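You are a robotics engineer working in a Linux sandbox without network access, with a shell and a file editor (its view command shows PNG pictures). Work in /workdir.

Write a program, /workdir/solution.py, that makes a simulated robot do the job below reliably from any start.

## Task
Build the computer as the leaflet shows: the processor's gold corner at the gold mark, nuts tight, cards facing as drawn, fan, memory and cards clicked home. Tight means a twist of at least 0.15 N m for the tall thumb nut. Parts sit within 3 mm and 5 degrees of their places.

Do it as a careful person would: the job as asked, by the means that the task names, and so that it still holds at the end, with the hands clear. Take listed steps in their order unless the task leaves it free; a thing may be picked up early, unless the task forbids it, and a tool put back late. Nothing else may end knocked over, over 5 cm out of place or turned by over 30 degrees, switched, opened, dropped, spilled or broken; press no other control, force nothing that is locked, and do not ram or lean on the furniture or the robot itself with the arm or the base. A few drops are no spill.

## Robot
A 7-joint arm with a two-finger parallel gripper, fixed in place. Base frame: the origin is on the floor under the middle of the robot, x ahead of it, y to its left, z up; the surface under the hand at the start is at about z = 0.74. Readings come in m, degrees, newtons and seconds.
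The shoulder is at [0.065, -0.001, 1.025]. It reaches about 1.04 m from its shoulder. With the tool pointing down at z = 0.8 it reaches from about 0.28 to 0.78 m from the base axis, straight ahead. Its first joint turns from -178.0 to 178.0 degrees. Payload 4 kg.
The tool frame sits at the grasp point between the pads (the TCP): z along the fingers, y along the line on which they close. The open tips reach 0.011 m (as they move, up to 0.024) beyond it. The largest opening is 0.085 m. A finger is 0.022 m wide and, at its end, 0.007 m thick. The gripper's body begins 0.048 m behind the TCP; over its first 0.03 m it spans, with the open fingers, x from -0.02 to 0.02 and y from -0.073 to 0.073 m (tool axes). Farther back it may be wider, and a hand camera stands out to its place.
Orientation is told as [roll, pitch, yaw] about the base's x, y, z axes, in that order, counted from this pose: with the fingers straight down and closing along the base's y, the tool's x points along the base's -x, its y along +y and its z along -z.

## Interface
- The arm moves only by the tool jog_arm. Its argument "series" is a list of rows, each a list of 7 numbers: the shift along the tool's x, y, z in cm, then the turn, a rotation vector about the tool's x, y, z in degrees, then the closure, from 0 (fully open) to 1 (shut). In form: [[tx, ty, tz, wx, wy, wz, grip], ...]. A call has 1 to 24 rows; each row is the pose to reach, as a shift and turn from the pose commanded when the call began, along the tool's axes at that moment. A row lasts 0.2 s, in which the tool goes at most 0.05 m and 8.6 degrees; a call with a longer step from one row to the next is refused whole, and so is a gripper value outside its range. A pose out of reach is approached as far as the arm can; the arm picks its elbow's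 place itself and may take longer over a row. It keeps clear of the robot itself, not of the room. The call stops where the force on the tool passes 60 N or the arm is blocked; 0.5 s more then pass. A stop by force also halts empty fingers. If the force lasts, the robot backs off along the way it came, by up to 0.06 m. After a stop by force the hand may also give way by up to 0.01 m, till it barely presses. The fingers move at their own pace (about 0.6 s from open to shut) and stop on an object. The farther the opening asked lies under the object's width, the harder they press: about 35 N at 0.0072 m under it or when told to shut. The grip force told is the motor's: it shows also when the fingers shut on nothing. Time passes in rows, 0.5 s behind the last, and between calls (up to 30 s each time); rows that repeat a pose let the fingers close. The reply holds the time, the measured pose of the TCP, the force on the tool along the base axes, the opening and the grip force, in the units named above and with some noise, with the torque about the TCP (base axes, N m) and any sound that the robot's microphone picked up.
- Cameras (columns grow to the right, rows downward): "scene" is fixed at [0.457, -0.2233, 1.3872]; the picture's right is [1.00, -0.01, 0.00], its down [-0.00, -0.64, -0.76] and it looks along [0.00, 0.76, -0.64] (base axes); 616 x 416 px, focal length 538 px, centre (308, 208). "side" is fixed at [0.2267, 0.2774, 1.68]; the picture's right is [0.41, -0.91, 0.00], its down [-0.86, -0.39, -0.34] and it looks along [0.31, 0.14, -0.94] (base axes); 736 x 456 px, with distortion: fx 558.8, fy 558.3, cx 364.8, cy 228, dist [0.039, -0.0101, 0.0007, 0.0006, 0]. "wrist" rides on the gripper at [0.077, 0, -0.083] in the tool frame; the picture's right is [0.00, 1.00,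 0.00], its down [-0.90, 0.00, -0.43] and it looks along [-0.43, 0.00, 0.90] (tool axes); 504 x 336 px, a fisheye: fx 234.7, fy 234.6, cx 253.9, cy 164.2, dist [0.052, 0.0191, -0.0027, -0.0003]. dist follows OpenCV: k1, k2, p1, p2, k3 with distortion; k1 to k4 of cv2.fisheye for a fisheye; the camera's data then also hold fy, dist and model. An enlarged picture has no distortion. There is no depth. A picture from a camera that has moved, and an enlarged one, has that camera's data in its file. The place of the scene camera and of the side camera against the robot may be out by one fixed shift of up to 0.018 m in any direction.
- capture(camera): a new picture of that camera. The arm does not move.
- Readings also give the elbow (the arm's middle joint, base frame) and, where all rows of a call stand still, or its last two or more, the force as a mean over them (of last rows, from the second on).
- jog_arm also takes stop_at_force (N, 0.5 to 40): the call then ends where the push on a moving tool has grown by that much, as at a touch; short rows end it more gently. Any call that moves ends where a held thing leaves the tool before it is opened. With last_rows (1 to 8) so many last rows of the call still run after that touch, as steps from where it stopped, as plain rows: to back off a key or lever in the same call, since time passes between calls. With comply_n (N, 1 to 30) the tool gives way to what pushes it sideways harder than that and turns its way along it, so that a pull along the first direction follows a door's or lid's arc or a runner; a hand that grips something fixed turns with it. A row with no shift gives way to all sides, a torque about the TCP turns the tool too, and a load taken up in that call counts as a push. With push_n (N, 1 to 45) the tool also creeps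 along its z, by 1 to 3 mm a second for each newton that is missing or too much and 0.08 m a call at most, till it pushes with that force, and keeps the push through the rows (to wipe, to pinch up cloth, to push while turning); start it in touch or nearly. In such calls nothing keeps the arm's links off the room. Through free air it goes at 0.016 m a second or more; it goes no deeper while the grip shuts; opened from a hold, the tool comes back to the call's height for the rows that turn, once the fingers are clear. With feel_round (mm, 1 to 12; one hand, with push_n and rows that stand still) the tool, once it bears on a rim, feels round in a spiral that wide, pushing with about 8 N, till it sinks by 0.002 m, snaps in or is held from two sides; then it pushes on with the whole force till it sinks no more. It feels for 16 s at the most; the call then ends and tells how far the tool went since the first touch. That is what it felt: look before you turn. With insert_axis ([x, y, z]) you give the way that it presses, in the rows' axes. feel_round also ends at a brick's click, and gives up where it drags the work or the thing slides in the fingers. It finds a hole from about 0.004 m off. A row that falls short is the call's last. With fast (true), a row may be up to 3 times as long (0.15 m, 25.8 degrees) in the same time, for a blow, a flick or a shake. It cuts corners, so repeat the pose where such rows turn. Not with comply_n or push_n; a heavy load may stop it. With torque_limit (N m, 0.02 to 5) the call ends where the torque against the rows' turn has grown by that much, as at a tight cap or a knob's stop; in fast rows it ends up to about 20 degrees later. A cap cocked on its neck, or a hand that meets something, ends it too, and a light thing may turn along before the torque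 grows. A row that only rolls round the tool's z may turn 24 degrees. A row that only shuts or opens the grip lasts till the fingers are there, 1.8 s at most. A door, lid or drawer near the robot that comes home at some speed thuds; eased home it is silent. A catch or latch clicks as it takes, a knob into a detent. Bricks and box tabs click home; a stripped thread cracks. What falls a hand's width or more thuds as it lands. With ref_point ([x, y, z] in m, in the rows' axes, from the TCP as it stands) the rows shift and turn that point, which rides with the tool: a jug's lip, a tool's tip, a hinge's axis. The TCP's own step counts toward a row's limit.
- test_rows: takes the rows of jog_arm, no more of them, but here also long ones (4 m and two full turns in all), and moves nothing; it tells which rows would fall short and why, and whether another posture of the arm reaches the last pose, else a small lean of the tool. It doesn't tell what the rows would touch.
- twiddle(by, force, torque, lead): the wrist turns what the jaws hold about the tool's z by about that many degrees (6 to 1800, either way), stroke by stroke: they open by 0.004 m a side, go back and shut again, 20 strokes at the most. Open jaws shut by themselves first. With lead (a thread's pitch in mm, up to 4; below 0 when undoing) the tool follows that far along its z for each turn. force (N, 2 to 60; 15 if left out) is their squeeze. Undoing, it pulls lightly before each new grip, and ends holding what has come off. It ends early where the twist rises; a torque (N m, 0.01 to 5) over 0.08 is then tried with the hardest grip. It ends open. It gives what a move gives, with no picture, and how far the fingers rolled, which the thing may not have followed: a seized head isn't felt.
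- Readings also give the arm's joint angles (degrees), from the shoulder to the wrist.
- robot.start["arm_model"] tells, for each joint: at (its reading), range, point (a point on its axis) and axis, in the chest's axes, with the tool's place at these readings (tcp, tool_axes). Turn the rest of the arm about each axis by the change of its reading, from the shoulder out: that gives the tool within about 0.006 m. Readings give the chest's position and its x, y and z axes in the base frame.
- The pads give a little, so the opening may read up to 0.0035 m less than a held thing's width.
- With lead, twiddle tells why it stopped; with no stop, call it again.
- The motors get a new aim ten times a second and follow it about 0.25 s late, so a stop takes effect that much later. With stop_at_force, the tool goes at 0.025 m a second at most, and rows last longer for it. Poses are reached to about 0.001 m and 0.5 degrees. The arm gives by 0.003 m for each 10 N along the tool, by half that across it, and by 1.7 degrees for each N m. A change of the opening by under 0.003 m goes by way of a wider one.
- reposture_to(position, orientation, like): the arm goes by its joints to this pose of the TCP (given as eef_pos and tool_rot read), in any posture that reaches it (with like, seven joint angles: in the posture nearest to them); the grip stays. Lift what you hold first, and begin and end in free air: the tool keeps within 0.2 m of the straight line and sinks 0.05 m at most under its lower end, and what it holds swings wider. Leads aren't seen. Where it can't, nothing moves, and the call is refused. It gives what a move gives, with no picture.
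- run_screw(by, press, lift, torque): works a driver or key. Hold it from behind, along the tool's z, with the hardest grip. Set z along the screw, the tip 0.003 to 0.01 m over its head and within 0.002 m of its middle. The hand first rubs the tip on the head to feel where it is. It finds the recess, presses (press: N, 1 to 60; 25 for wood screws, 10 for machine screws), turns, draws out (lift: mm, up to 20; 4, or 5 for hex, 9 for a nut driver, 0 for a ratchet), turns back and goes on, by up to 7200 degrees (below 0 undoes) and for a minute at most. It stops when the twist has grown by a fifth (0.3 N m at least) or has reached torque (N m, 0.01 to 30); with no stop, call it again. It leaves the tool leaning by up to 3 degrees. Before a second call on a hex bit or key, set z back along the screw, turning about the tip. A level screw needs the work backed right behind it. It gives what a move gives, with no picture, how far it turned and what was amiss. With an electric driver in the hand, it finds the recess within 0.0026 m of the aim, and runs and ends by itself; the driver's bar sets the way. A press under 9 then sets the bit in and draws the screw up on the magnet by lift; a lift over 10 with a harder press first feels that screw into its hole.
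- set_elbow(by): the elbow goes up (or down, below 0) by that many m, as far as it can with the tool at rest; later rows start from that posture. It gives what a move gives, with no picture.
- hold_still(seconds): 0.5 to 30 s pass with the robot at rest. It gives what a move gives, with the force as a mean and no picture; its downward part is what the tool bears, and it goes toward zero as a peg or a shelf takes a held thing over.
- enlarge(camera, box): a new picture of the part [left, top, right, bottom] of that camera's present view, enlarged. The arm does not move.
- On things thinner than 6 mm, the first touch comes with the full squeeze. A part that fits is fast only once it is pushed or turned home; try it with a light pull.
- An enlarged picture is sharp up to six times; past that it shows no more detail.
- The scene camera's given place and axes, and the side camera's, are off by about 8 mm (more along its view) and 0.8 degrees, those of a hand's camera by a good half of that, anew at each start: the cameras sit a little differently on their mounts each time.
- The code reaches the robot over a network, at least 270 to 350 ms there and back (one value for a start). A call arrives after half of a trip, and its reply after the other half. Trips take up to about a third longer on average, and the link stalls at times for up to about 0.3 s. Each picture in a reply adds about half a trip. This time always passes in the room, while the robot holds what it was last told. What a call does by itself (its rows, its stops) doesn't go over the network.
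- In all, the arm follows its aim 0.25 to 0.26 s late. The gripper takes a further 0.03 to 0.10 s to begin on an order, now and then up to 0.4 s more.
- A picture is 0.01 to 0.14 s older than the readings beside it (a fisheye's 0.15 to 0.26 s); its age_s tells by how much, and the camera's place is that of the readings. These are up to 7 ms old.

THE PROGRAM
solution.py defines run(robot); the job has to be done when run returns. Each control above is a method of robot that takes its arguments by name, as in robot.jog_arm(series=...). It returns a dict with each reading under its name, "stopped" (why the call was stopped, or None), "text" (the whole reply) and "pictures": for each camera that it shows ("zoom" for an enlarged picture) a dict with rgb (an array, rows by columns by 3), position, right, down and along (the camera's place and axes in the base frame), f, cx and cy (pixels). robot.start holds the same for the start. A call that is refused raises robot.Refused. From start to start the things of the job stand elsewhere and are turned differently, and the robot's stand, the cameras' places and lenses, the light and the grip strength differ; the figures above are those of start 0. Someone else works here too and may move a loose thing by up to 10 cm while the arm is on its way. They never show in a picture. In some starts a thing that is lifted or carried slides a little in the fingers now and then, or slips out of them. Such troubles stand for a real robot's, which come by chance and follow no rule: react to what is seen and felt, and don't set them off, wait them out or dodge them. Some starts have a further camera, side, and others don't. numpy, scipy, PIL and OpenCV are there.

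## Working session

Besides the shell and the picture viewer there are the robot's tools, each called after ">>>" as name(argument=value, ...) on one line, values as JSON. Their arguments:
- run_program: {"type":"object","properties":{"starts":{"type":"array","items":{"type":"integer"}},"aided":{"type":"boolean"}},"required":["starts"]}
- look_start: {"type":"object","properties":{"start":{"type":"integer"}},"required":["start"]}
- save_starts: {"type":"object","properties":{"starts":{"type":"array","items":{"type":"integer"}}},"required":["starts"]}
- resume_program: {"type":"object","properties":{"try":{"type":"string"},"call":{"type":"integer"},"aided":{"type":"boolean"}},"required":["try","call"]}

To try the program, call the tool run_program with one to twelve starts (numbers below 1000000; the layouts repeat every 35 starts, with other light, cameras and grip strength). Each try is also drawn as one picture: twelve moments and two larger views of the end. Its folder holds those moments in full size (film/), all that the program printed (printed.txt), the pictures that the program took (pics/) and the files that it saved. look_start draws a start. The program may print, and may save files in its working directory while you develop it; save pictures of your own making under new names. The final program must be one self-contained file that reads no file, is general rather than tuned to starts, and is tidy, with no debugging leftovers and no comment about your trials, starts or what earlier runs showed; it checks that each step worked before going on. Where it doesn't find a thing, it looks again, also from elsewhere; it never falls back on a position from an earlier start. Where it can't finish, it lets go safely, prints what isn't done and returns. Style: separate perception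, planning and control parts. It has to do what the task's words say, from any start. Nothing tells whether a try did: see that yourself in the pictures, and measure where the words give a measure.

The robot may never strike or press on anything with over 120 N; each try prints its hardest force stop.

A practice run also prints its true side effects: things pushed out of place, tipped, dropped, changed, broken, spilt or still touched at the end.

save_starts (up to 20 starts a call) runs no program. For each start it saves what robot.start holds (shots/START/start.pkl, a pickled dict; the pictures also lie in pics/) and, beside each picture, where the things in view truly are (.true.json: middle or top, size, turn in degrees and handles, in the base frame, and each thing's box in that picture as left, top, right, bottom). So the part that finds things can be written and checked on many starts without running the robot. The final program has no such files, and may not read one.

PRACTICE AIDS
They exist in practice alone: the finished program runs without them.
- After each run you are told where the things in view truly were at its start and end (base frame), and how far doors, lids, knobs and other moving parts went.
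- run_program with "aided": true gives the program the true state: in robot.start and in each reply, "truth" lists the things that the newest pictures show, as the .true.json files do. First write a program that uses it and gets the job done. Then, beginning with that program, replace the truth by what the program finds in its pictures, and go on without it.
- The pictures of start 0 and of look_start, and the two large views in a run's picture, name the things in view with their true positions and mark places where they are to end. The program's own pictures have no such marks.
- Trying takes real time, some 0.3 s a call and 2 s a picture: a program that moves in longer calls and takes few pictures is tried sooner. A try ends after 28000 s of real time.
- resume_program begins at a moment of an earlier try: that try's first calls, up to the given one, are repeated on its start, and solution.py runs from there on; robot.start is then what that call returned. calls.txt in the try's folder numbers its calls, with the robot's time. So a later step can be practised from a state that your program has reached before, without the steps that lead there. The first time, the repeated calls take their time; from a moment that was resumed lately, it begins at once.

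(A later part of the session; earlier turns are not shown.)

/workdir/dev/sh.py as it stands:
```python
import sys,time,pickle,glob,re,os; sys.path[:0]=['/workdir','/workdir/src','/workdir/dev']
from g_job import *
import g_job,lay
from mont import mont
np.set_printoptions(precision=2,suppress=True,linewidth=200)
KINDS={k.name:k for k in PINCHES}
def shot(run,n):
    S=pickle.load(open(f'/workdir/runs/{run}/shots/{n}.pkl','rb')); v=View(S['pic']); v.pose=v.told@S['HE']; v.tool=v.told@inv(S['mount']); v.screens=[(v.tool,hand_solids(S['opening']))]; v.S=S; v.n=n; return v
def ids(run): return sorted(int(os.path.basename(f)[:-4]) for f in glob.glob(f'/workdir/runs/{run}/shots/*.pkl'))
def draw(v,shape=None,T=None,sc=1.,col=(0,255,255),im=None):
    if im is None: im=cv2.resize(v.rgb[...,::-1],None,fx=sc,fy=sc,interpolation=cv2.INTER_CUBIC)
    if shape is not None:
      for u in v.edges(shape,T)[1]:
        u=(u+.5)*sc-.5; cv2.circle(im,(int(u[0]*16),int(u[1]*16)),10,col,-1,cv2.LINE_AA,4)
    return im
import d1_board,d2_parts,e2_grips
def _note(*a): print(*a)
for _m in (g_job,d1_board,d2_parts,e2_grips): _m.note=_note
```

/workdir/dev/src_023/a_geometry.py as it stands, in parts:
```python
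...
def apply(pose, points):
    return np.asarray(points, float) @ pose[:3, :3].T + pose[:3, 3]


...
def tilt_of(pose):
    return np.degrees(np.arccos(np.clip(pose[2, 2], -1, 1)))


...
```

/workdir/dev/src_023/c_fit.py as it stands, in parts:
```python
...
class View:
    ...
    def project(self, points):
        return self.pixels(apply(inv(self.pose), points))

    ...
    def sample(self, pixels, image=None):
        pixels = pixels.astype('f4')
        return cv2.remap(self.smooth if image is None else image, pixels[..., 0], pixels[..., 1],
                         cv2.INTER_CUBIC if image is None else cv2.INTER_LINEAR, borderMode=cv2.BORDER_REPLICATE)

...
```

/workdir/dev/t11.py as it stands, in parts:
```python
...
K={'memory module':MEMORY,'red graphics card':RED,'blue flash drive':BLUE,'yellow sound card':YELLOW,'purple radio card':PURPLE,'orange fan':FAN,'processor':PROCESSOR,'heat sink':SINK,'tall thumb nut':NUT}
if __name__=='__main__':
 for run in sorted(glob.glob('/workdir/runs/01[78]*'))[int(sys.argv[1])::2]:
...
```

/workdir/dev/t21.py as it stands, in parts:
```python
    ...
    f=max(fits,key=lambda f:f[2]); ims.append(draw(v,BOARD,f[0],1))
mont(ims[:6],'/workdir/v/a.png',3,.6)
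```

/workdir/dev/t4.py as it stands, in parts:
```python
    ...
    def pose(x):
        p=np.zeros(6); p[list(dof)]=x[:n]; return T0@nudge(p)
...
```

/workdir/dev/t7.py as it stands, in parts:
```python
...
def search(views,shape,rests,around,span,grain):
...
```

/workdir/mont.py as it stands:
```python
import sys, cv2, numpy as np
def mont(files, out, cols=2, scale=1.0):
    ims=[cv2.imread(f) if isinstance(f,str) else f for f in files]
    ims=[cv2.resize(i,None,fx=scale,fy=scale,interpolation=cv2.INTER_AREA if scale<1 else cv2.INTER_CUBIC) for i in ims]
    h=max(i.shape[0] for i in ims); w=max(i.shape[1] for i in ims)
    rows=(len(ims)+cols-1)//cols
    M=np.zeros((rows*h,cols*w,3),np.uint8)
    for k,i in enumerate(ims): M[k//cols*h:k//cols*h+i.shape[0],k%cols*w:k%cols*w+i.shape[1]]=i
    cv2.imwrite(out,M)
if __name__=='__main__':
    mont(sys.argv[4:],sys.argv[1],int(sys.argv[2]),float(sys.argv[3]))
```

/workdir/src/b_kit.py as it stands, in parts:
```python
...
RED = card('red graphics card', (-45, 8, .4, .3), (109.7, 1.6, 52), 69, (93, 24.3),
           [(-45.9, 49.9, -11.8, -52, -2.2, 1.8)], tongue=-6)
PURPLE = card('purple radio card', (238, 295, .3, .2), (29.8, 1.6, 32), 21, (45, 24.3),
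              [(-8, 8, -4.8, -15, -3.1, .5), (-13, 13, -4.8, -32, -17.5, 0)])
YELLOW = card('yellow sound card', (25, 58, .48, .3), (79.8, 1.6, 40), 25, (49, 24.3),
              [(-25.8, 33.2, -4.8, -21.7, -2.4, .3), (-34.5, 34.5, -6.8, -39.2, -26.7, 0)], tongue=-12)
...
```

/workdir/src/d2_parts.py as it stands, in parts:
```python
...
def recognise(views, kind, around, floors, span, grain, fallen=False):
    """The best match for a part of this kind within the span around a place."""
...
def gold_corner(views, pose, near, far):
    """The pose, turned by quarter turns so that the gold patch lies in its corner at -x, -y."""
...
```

```bash
cd /workdir && for s in 0 1 2; do grep "==\|holder\|slot\|press\|pull" runs/025_start$s/log.txt | sed 's/^\[[0-9 s]*\] //' | cut -c1-230; done; grep "press" runs/025_start3/log.txt | sed 's/^\[[0-9 s]*\] //'; echo; grep -v "truth\|survey\|measure\|hover\|slip" runs/025_start6/log.txt | sed 's/^\[[0-9 s]*\] //' | cut -c1-420
```

```text
== memory module
holder y (0.2 -0.1: 0.3) (0.3 0.0: 0.3) (-0.3 1.1: 4.3) (-0.6 2.3: 5.1) (-0.4 2.9: 4.9) (-0.3 2.0: 5.0) (0.4 -0.2: 2.4) (0.0 -0.9: 3.9) (0.1 -2.0: 4.9) (0.6 -0.6: 2.4) (0.7 -2.1: 5.1)
holder x (0.4 -0.6: 0.1) (2.4 -0.2: 5.1) (3.0 -0.3: 5.0) (4.3 0.2: 5.0) (-0.5 -1.0: 3.2) (-3.1 0.8: 4.8) (-2.6 0.4: 4.8) (-4.5 -0.2: 4.7)
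slot y (0.2 -0.3: 4.4) (0.8 -0.4: 5.1) (-1.0 -0.0: 6.4) (1.0 1.3: 4.1) (0.8 0.1: 4.0) (0.3 3.9: 4.7) (0.4 -0.3: 4.8) (-1.2 -0.4: 4.8) (0.2 -0.5: 5.2) (0.6 -2.5: 5.0) (0.2 -0.5: 5.1)
slot x (1.6 -0.3: 5.0) (1.0 -0.5: 4.8) (3.0 0.7: 4.7) (4.4 -1.6: 4.8) (-1.5 0.6: 4.0) (-1.8 -0.2: 4.9) (-3.8 0.1: 4.6) (-2.2 -0.5: 4.0)
press 2 [ 2.4  2.6  4.4  0.2 -0.4  0.1] [-4.1 -2.8 22.7] None
pull 0.40 [-0.6 -1.6  1.4] stopped
press 1.50 [ 0.6 -0.1  2.3 -0.1 -0.9 -0. ] [-5.7 -9.1 23.3] None
pull -0.20 [-5.4 -9.5 18.6] None
press 1 [ 0.6  0.1  0.3 -0.2 -0.1  0.1] [ -3.5 -10.7  26.8] None
pull -0.10 [-3.4 -9.1 23.5] None
press 0.50 [ 0.9 -0.1 -1.4  0.   0.4 -0. ] [ 0.3 -6.7 28.5] None
pull 0.10 [2.  0.3 0.4] stopped
press 0 [ 0.8  0.5  1.8  0.2 -0.6  0.2] [-6.4 -5.3 16.8] pop
pull 0.00 [-4.4 -4.1 11.8] None
== purple radio card
holder y (-0.3 -0.3: -0.3) (0.4 0.3: 2.9) (-0.2 1.5: 4.1) (0.3 2.0: 4.3) (-0.2 1.8: 4.4) (-1.0 2.0: 4.4) (-0.1 -0.2: 1.5) (-0.1 -1.4: 3.9) (0.1 -1.4: 4.0) (0.1 -0.9: 2.5) (0.5 -2.6: 4.6)
holder x (0.4 -0.1: -0.5) (1.9 0.9: 3.8) (2.8 0.1: 4.4) (4.5 -0.4: 4.5) (-0.2 -0.5: 1.2) (-2.5 -0.5: 4.4) (-2.3 -0.2: 4.4) (-4.8 0.4: 4.7)
slot y (0.2 0.6: 3.9) (0.7 0.8: 3.6) (-0.2 0.6: 3.7) (0.1 1.2: 5.7) (-0.1 0.9: 3.5) (-0.6 3.6: 3.8) (0.4 0.2: 3.3) (1.3 -0.8: 3.6) (-0.1 -1.6: 4.0) (0.5 -2.8: 4.0) (0.2 0.3: 4.0)
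slot x (1.1 -0.3: 3.2) (1.8 0.7: 3.6) (3.5 -0.3: 4.2) (5.3 -0.1: 4.1) (-1.8 0.2: 3.3) (-1.4 0.1: 4.1) (-4.7 0.2: 4.1) (-3.5 -0.3: 4.0)
press 2 [ 0.3  5.  -1.2  0.4  0.   0.1] [-0.5  0.2  0.9] None
pull 3.00 [ 1.   0.4 -0.2] None
press 1.50 [-0.2  0.8 -1.5 -0.2  0.   0.1] [-5.8 -6.6 20.9] snap
pull 0.10 [-1.3 -2.7  3.3] stopped
== blue flash drive
holder y (-0.3 0.4: 0.1) (0.3 0.4: -0.0) (0.5 0.2: 0.8) (-0.1 1.6: 4.3) (0.0 2.3: 4.9) (0.1 2.4: 4.9) (-0.1 -0.0: -0.2) (0.1 0.1: 2.9) (-0.4 -1.1: 4.0) (0.1 -2.2: 4.7) (0.4 -2.9: 4.6)
holder x (0.6 0.4: 3.2) (2.3 -0.3: 4.3) (2.7 -0.1: 4.8) (3.9 0.2: 4.7) (-0.3 -0.1: 3.1) (-3.0 0.2: 5.0) (-2.5 0.5: 4.9) (-3.8 -0.1: 5.1)
slot y (0.1 0.1: 4.7) (0.3 0.3: 4.5) (-0.3 0.4: 4.9) (0.6 0.5: 5.5) (0.3 0.3: 4.3) (0.4 4.2: -0.2) (-0.4 -0.1: 4.4) (0.2 -0.2: 4.2) (-0.4 -0.9: 6.5) (-0.0 -2.3: 4.5) (-0.0 -2.4: 4.5)
slot x (1.2 -0.5: 4.5) (1.9 0.5: 4.1) (3.1 -0.0: 4.6) (4.0 -0.2: 4.4) (-1.1 -0.5: 4.5) (-1.6 -0.1: 3.8) (-3.5 0.6: 4.6) (-3.7 -0.5: 4.4)
press 2 [ 0.7  4.5 -0.9  0.5  0.1 -0.1] [-3.3 -0.7 23.2] None
pull 0.10 [ 0.7  0.6 15.3] None
press 1.50 [-0.3  3.5 -0.8  0.3  0.1  0.1] [ 2.9  2.2 22.9] None
pull 0.20 [0.5 1.  1.3] stopped
press 1 [ 0.3  0.  -0.6 -0.3  0.2  0. ] [-2.7 -0.3  1.9] snap
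pull 0.00 [-0.2 -0.6 -0.2] stopped
== yellow sound card
holder y (-0.1 0.3: -0.1) (0.4 0.4: -0.2) (-0.5 1.1: 3.8) (0.4 1.2: 4.0) (-0.0 2.7: 4.9) (0.2 2.2: 4.8) (0.3 0.1: -0.3) (-0.5 -0.6: 2.9) (-0.6 -0.7: 3.6) (0.2 -2.1: 5.0) (-0.1 -2.5: 5.0)
holder x (1.1 -0.1: 3.1) (2.3 -0.1: 4.5) (2.7 -0.3: 4.8) (4.0 -0.1: 4.6) (-0.5 -0.1: 2.8) (-2.3 0.5: 4.7) (-2.8 -0.4: 4.9) (-4.2 -0.1: 5.1)
slot y (0.4 0.2: 3.3) (0.1 -0.2: 3.7) (0.7 0.5: 2.5) (0.1 0.4: 2.8) (-0.3 2.6: 3.5) (0.1 0.8: 3.8) (0.2 0.4: 3.0) (-0.6 0.1: 5.0) (-0.0 -2.0: 3.7) (0.2 -0.5: 3.2) (-0.1 -3.5: 3.5)
slot x (1.1 0.3: 3.3) (2.1 0.1: 3.4) (3.5 0.0: 3.6) (3.6 -0.4: 3.7) (-0.9 -0.3: 3.2) (-1.7 0.1: 4.9) (-2.2 0.5: 2.8) (-3.8 0.1: 3.4)
press 2 [-0.   3.1  3.4  0.4  0.2 -0.2] [-0.5 -0.4  2.1] None
pull 3.80 [ 0.2 -0.1 -1. ] None
press 1.50 [ 0.1  0.9 -1.5 -0.4 -0.1  0.2] [ 0.3 -2.3  0.3] snap
pull 0.00 [-0.1 -3.9 -0.3] stopped
== red graphics card
holder y (0.1 0.2: 0.0) (1.0 0.6: -0.0) (0.1 0.3: 0.1) (0.2 1.9: 4.9) (-0.3 2.0: 4.8) (0.0 3.4: 5.1) (0.2 -0.7: 0.6) (0.3 -0.4: 1.4) (1.0 -0.9: 3.1) (0.4 -2.0: 4.9) (0.3 -2.4: 5.1)
holder x (1.0 0.7: 3.4) (1.8 -0.0: 4.5) (3.0 0.1: 4.9) (3.9 0.3: 4.9) (-1.3 -0.8: 3.8) (-2.6 0.8: 4.8) (-2.6 0.3: 5.0) (-4.1 0.1: 5.1)
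slot y (0.1 0.1: 5.6) (1.1 -0.2: 5.6) (0.0 0.4: 5.5) (-0.2 0.4: 3.6) (0.0 3.2: 4.4) (0.4 0.7: 5.4) (-0.7 0.3: 4.1) (0.5 -0.1: 4.5) (0.1 -0.7: 6.5) (-0.1 -2.6: 4.7) (-0.5 -2.4: 4.5)
slot x (1.0 0.5: 4.5) (1.9 -0.2: 3.9) (2.5 -0.0: 4.6) (4.3 0.4: 4.8) (-1.1 0.1: 4.3) (-1.3 -0.6: 4.0) (-3.1 -0.3: 4.5) (-4.2 0.3: 4.9)
press 2 [ 0.   2.7  1.8  0.4  0.1 -0. ] [-4.2 -5.3 23.7] None
pull -0.20 [-2.  -2.7 17.5] None
press 1.50 [-0.1  3.  -2.2  0.3 -0.2 -0.1] [-2.  -1.3 23.4] None
pull 0.00 [ 0.1  0.6 17.9] None
press 1 [-0.  -0.1 -6.9 -0.   0.   0.2] [ 1.6  0.6 10.4] snap
pull 0.00 [1.7 2.3 3.9] None
== memory module
holder y (-0.7 0.2: -0.2) (0.1 -0.1: -0.2) (-0.8 0.4: 2.6) (-0.1 0.9: 4.3) (0.1 2.3: 5.0) (0.1 2.4: 4.8) (0.0 -0.4: 2.5) (0.3 -0.8: 3.9) (-0.2 -1.0: 4.0) (-0.9 -1.4: 4.3) (0.7 -2.8: 5.0)
holder x (1.3 0.0: 3.6) (2.3 -0.3: 4.7) (2.1 -0.1: 4.4) (4.2 -0.3: 4.6) (-0.3 -0.0: 0.0) (-3.1 -0.3: 4.7) (-2.0 -0.5: 4.2) (-4.0 -0.0: 4.9)
slot y (0.6 0.1: 5.2) (-0.1 0.1: 5.4) (0.1 0.2: 5.6) (-0.2 0.8: 6.9) (-0.0 0.6: 6.0) (-0.1 3.1: 5.3) (-0.2 0.2: 5.2) (0.3 -0.1: 5.9) (-0.7 0.0: 5.6) (0.6 -3.5: 5.6) (0.7 -2.9: 5.4)
slot x (0.8 0.3: 5.3) (2.0 1.3: 5.0) (3.6 -1.2: 5.0) (4.3 0.2: 5.5) (-0.5 0.4: 5.4) (-1.9 -0.1: 4.9) (-2.9 0.2: 5.5) (-3.7 -0.5: 5.2)
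press 2 [ 2.5  2.7  3.6 -0.1 -1.   0.1] [-4.1 -3.9 23.7] None
pull 0.70 [ 0.6 -0.8  1.3] stopped
press 1.50 [ 0.8  0.2 -1.  -0.  -0.3 -0. ] [-4.7 -8.2 19.9] snap
pull 0.00 [-2.6 -7.7 16.3] None
press 2 [ 1.4  2.1  5.8  0.  -0.5  0.1] [ 0.4 -0.4  1.7] None
press 1.50 [ 0.5 -0.1  0.4 -0.1 -0.4 -0.4] [-4.7 -9.7 24.1] snap
press 2 [ 0.6  4.1 -1.4  0.2 -0.1 -0.1] [1.6 0.6 0.3] None
press 1.50 [ 0.2  0.1 -1.9 -0.3  0.2 -0.1] [-6.1 -4.  23.5] snap

calibrated [519.7 371.1 751.4  -0.    0.  -45.1] [-2.1 -2.3 -7.7 -0.5  0.2  0.2] 0.97
grip [-1.3  0.   0.3  0.  -0.   0.1] [-0.6 -0.1 -0.3 -0.   0.1  0.1] 37.60 26.90 [ 0.5 -0.1  0.1]
== processor
y (0.1 0.8: -0.0) (-0.3 0.5: 0.1) (-0.7 1.4: -0.1) (0.3 1.7: 1.5) (0.5 2.0: 1.6) (0.3 2.1: 2.1) (-0.5 0.4: 0.1) (-0.5 -0.4: 1.7) (0.1 -0.8: 2.6) (0.3 -1.4: 2.4) (-0.2 -2.9: 2.4)
x (0.6 1.1: -0.0) (1.2 0.1: 1.3) (1.2 -0.1: 1.5) (2.8 0.1: 1.8) (-0.6 0.2: 0.1) (-0.7 0.3: 0.1) (-0.7 0.3: 0.2) (-2.6 0.2: 2.5)
in [ 0.2  0.3 -0.  -0.1  0.  -0. ]
inspect processor [-0.1  0.2  2.1  1.4  0.2  0.4] 0.96
grip [ 0.2 -0.1 -0.2  0.2 -0.4 -0.1] [-0.  -0.1 -0.2  0.2 -0.4  0. ] 54.90 26.90 [-0.2  0.2  0.3]
== heat sink
y (-0.1 2.3: 10.9) (-0.6 0.7: 0.7) (0.6 0.7: 0.7) (-0.5 2.8: 11.2) (-0.3 0.9: 0.6) (0.7 2.5: 10.6) (0.5 -0.3: 0.9) (-0.3 -0.9: 10.1) (1.2 -1.2: 4.7) (-1.1 -1.3: 10.6) (0.0 -1.9: 10.7)
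x (1.1 -0.4: 0.8) (2.2 -0.2: 10.8) (1.5 -1.4: 10.7) (2.3 0.7: 11.0) (-0.7 0.5: 0.7) (-2.2 0.2: 11.2) (-2.2 0.0: 10.6) (-2.0 0.5: 10.9)
 still [ 0.1 -0.   0.1] [ 0.5 -0.3 -1.6]
 after [ 0.6 -0.1  0.3  0.   0.   0. ] [ 0.9 -1.6 -2.3]
feel [1.  0.4 9.4] [-0.8  0.2 -1.  -1.1 -0.   0.7] [0.1 0.2 5.7]  | None
 still [-0.1 -0.  -0. ] [11.6  8.   3.1]
 after [-4.1 -2.4  5.8 -0.2 -0.4 -0.3] [ 7.5  6.9 -3.8]
 still [-0.1 -0.1  0. ] [-0.3  0.1 -0.2]
 after [ 0.  -0.7 -0.4  0.   0.   0. ] [-0.  -0.3 -1.7]
in [-0.3  0.6  9.4  0.1  0.2  0.3]
inspect heat sink [ 0.1  0.1  0.4 -1.2 -0.2 -0.3] 0.48
grip [-0.1  0.3  0.1 -0.1  0.1 -0.1] [-0.1  0.3 -0.  -0.1  0.1  0.4] 21.80 26.70 [ 0.2 -0.2  0. ]
== thumb nut
y (0.4 0.5: 9.1) (-0.2 0.6: 9.2) (-1.2 -0.2: 9.1) (1.4 1.3: 9.0) (-0.2 2.1: 9.2) (0.6 2.8: 9.3) (-0.5 -1.5: 8.9) (0.1 -0.7: 9.2) (0.0 -2.5: 9.1) (0.4 -2.2: 9.3) (0.4 -2.5: 9.1)
x (1.4 -0.4: 9.1) (1.2 -0.2: 9.2) (1.8 0.2: 9.1) (2.7 0.5: 9.2) (-1.0 -0.5: 9.0) (-1.5 0.5: 9.3) (-2.1 -0.3: 9.1) (-3.0 -0.8: 9.2)
feel [3.7 0.4 9.1] [ 3.7  0.7  8.7  0.1  0.2 -0.3] [ 0.  -0.4  7.7]  | None
 still [0. 0. 0.] [-0.6 -0.3  8.5]
 after [-1.4 -0.8  4.6 -0.1 -0.1 -0.4] [-0.2 -0.2 -0.4]
 still [0. 0. 0.] [-0.2 -0.1  0.5]
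 after [-0.1  0.2  0.6  0.  -0.1 -0. ] [-0.1 -0.3 -0.2]
 still [0. 0. 0.] [ 0.3 -0.3  0.1]
 after [ 1.2 -0.8 -0.4 -0.1  0.1 -0. ] [ 0.1 -0.1  0. ]
in [-0.4 -1.2  5.   0.3 -0.2 -0.1]
side [-0.1  2.2 -0.   0.  -0.1 -0.1] [ 0.7 -0.5  1. ] None
side [-0.4 -1.8 -1.   0.  -0.1 -0.1] [ 0.2 -0.1  0. ] None
twiddle [-2.  -2.4  2.1] 32.60 ; fingers rolled: 400.0; strokes: 4 | None
twiddle [-2.4 -2.4  0.7] 32.60 ; fingers rolled: 400.0; strokes: 4 | None
pull 0.00 [ 0.6  0.8 -0.1] stopped
inspect thumb nut [ 0.   0.3  1.5 -2.  -0.6  0. ] 0.17
grip [-0.2 -0.6 -0.1  0.2  0.   0. ] [ 0.2 -0.2 -1.3  0.1  0.1 -0.2] 50.10 27.40 [0.2 0.1 0.7]
== fan
```

```bash
cd /workdir && grep -h "SETBACK\|LOST" runs/025_start{8,9,13,14,15,16}/log.txt | cut -c1-150; grep -c DROP runs/025_start{8,9,13,14,15,16}/log.txt; grep -A12 "press 1 " runs/025_start0/log.txt | head -9 | cut -c1-120; cd dev; cat > drops.py <<'E'
from sh import *
def drops(pattern='025_*'):
    out=[]
    for f in sorted(glob.glob(f'/workdir/runs/{pattern}/log.txt')):
        run=f.split('/')[-2]
        for m in re.finditer(r'\] DROP (.*?) \| ([\d ]+) \| (\S+) (\S+) (\S+) \|',open(f).read()):
            out.append((run,KINDS[m[1]],[int(x) for x in m[2].split()],np.array([float(x) for x in m.groups()[2:]])))
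    return out
def truth_of(v,c): return min(v.S['truth'],key=lambda t:np.linalg.norm(1000*np.array(t['centre'])-c))
if __name__=='__main__':
    D=drops(); D.sort(key=lambda d:d[1].name); ims=[]
    for run,k,ns,c in D:
        v=shot(run,ns[3]); t=truth_of(v,c); im=cv2.resize(v.rgb[...,::-1],(220,220),interpolation=cv2.INTER_AREA)
        cv2.putText(im,f"{len(ims)} t{t['tilt']} z{c[2]-751:.0f}",(3,14),0,.5,(0,0,255),2); ims.append(im)
    mont(ims[:35],'/workdir/v/a.png',7,1); mont(ims[35:],'/workdir/v/b.png',7,1); print(len(D))
E
python drops.py
```

```text
[87 182s] SETBACK thumb nut the thumb nut has moved
[299 577s] SETBACK red graphics card the arm stopped on its way (stopped in row 5: the force on the tool changed by as much as was asked; the commande
[39 76s] SETBACK processor the fingers did not close on the processor
[49 96s] SETBACK heat sink the heat sink has moved
[237 436s] SETBACK memory module the arm stopped on its way (stopped in row 5: the held thing left the tool; the commanded pose is now the measured on
[368 669s] SETBACK purple radio card the purple radio card is nowhere to be seen
[161 306s] SETBACK thumb nut the fingers met something over the thumb nut
[352 666s] SETBACK yellow sound card the yellow sound card is nowhere to be seen
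runs/025_start8/log.txt:10
runs/025_start9/log.txt:8
runs/025_start13/log.txt:11
runs/025_start14/log.txt:11
runs/025_start15/log.txt:9
runs/025_start16/log.txt:8
[204 382s] press 1 [ 0.6  0.1  0.3 -0.2 -0.1  0.1] [ -3.5 -10.7  26.8] None
[205 386s]   heard snap
[205 386s] pull -0.10 [-3.4 -9.1 23.5] None
[207 391s] press 0.50 [ 0.9 -0.1 -1.4  0.   0.4 -0. ] [ 0.3 -6.7 28.5] None
[208 395s] pull 0.10 [2.  0.3 0.4] stopped
[210 401s]   heard pop
[210 401s] press 0 [ 0.8  0.5  1.8  0.2 -0.6  0.2] [-6.4 -5.3 16.8] pop
[211 405s] pull 0.00 [-4.4 -4.1 11.8] None
[218 418s] inspect memory module [ 0.4  0.6  0.8 -1.6 -0.2  0.5] 0.90
57
```

View /workdir/v/a.png

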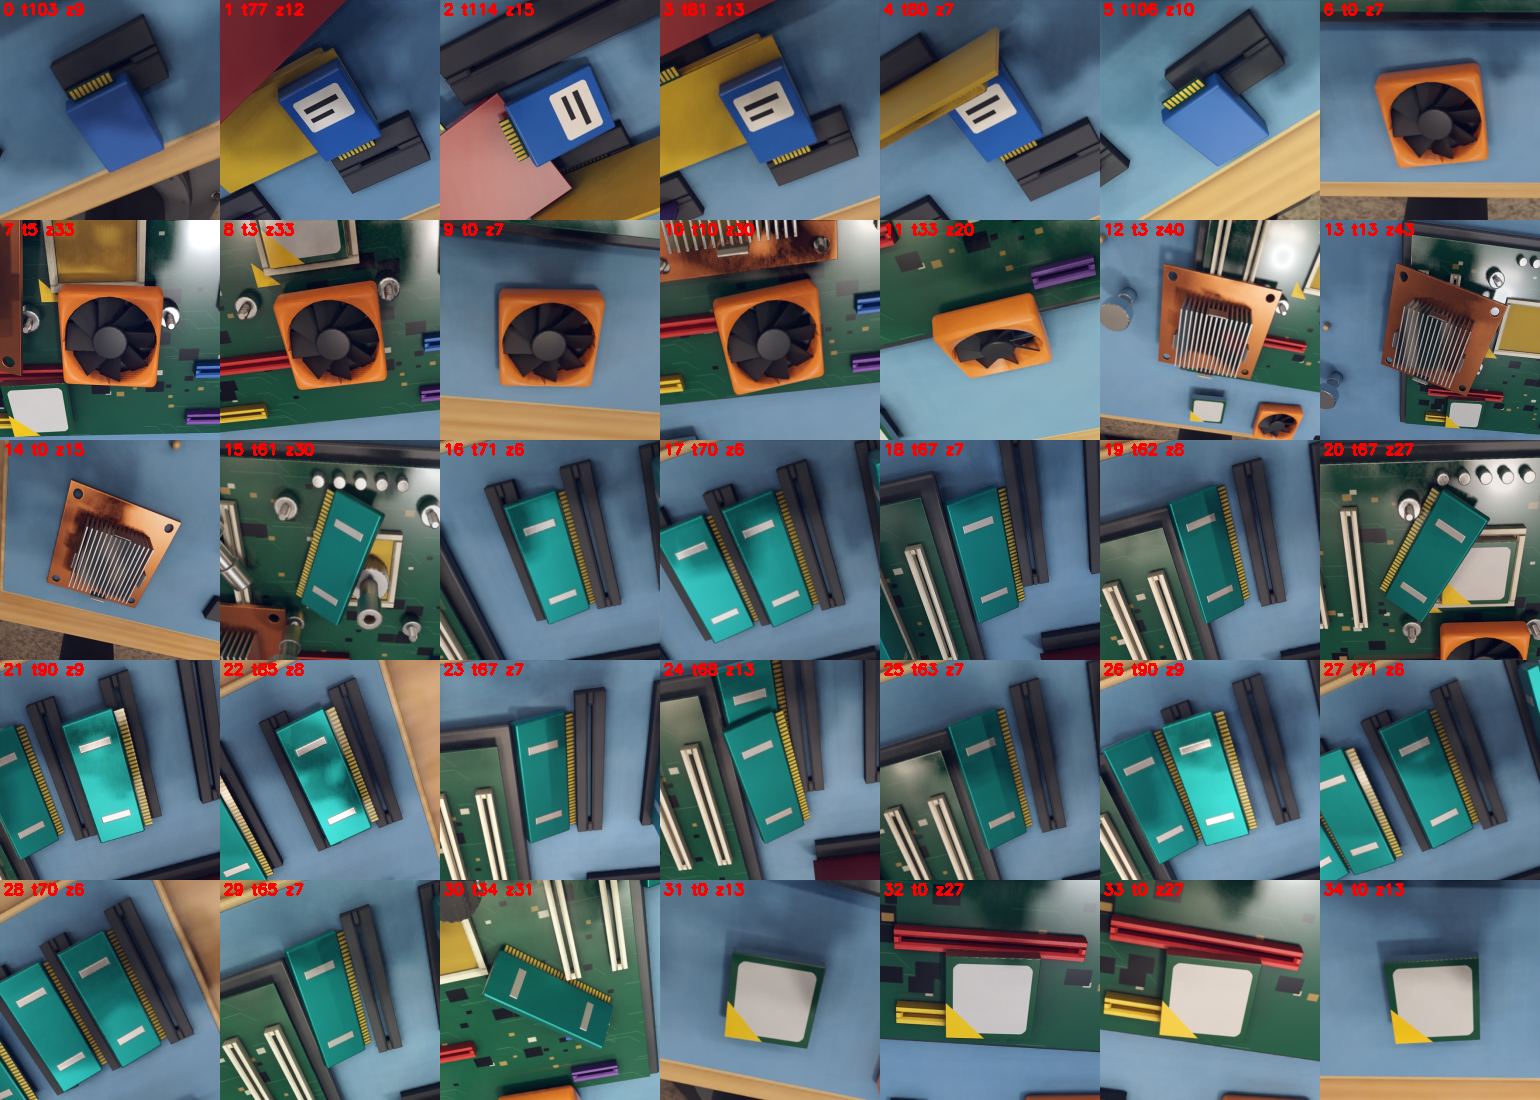

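View /workdir/v/b.png

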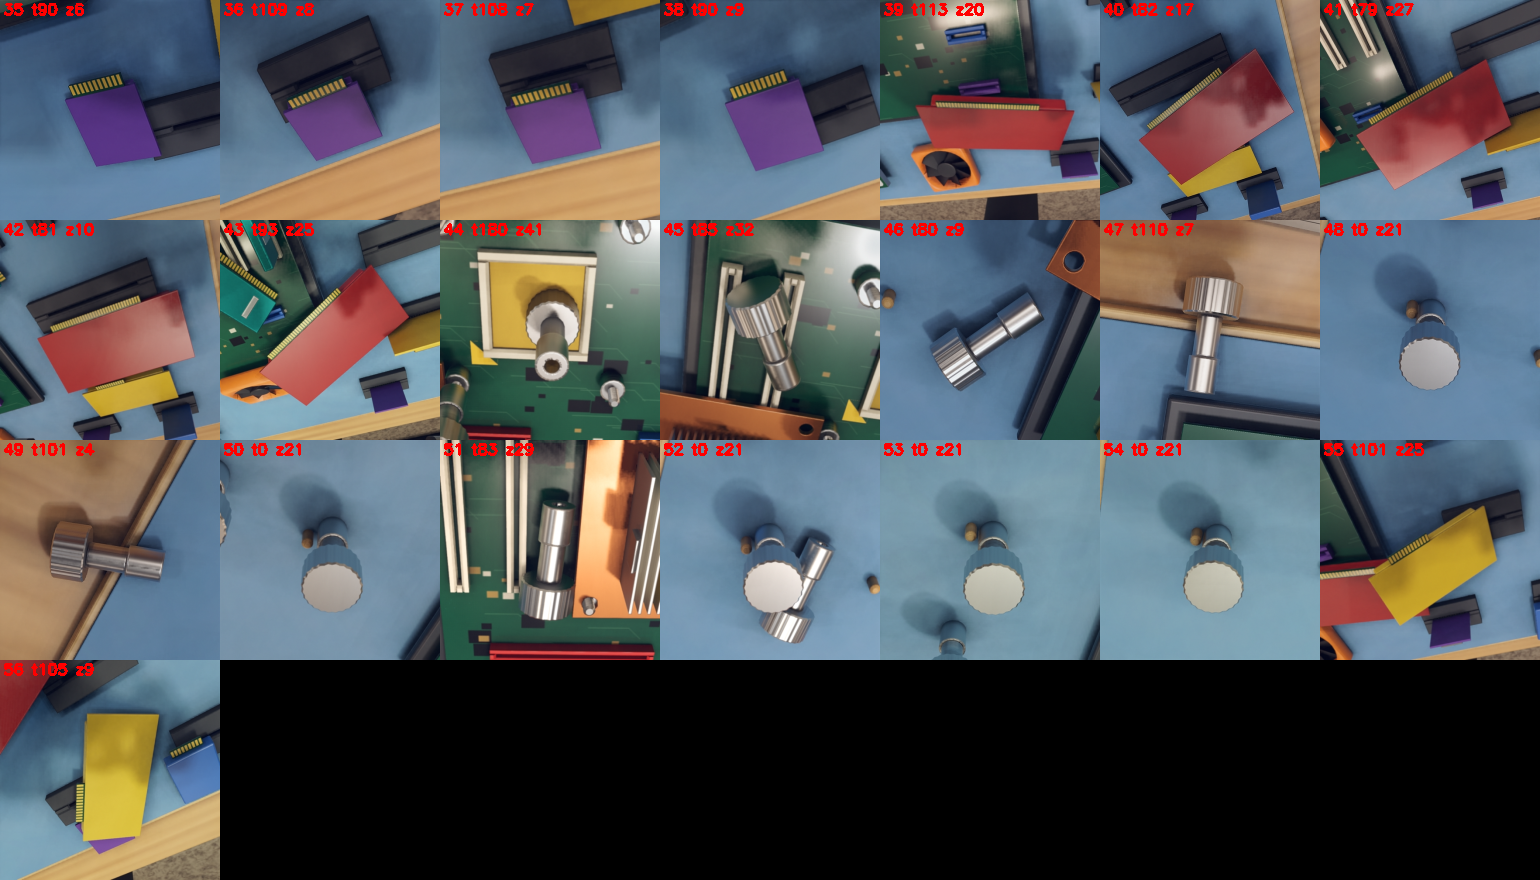

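```bash
cd /workdir/dev && cat > t23.py <<'E'
from sh import *
from drops import *
def rect(v,pose,u,w,o,hw,hh,s=5):
    a,b=np.meshgrid(np.arange(-hw*s,hw*s)/s,np.arange(-hh*s,hh*s)/s)
    P=apply(pose,np.array(o)+a[...,None]*np.array(u)+b[...,None]*np.array(w)); im=v.sample(v.project(P)).clip(0,255).astype('u1')[...,::-1].copy()
    for k in range(-60,61,10):
        for t in range(-60,61,10): cv2.circle(im,(int((hw+k)*s),int((hh+t)*s)),1,(0,0,255),-1)
    return im
D=drops(); D.sort(key=lambda d:d[1].name); ims=[]
def fit(i,fallen,fl=None):
    run,k,ns,c=D[i]; V=[shot(run,n) for n in ns[1::2]]; B=V[0].S['board']
    return V,recognise(V,k,c,fl or [c[2]-np.ptp(k.shape.corners[:,1 if fallen else 2])/2],6,2,fallen)
V,p=fit(31,False); p.pose=gold_corner(V,p.pose,11,17); ims.append(rect(V[1],p.pose,(1,0,0),(0,-1,0),(0,0,0),25,25,8))
V,p=fit(3,True); print(p.merit,tilt_of(p.pose),p.pose[2,1]); ims.append(rect(V[1],p.pose,(1,0,0),(0,0,-1),(0,4*np.sign(p.pose[2,1]),-20),25,25,8))
V,p=fit(9,False); ims.append(rect(V[1],p.pose,(1,0,0),(0,-1,0),(0,0,0),33,33,6))
for run,k in (('022_start35',YELLOW),('022_start37',PURPLE),('022_start70',RED),('022_start71',RED),('022_start36',YELLOW),('022_start40',PURPLE)):
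    m=re.search(r'\[(\d+) \d+s\] flat.*(front|back) up',open(f'/workdir/runs/{run}/log.txt').read())
    if not m or m[2]=='back': continue
    n=int(m[1]); V=[shot(run,n-2),shot(run,n)]; B=V[0].S['board']
    t=min((t for t in V[0].S['truth'] if t['name']==k.name),key=lambda t:np.linalg.norm(1000*np.array(t['centre'])-apply(B,[-195,-115,0]))); c=1000*np.array(t['centre'])
    p=recognise(V,k,c,[B[2,3]],6,2,True); ims.append(rect(V[0],p.pose,(1,0,0),(0,0,-1),(0,-4,-k.height/2),*{YELLOW:(50,33,4),PURPLE:(25,25,8),RED:(60,40,3.3)}[k]))
for run,n in (('023_start114',None),):
    for tag in ('red graphics','processor'):
        n=int(re.search(r'\[(\d+) \d+s\] hover',open(f'/workdir/runs/{run}/log.txt').read().split('== '+tag)[1])[1]); N=[x for x in ids(run) if x>n]
        v=shot(run,N[1] if tag[0]=='r' else N[2]); ims.append(cv2.resize(v.rgb[...,::-1],(400,400)))
mont(ims,'/workdir/v/a.png',4,1)
E
python t23.py
```

```text
0.6909773262246489 81.87579809125883 0.9898370403693791
```

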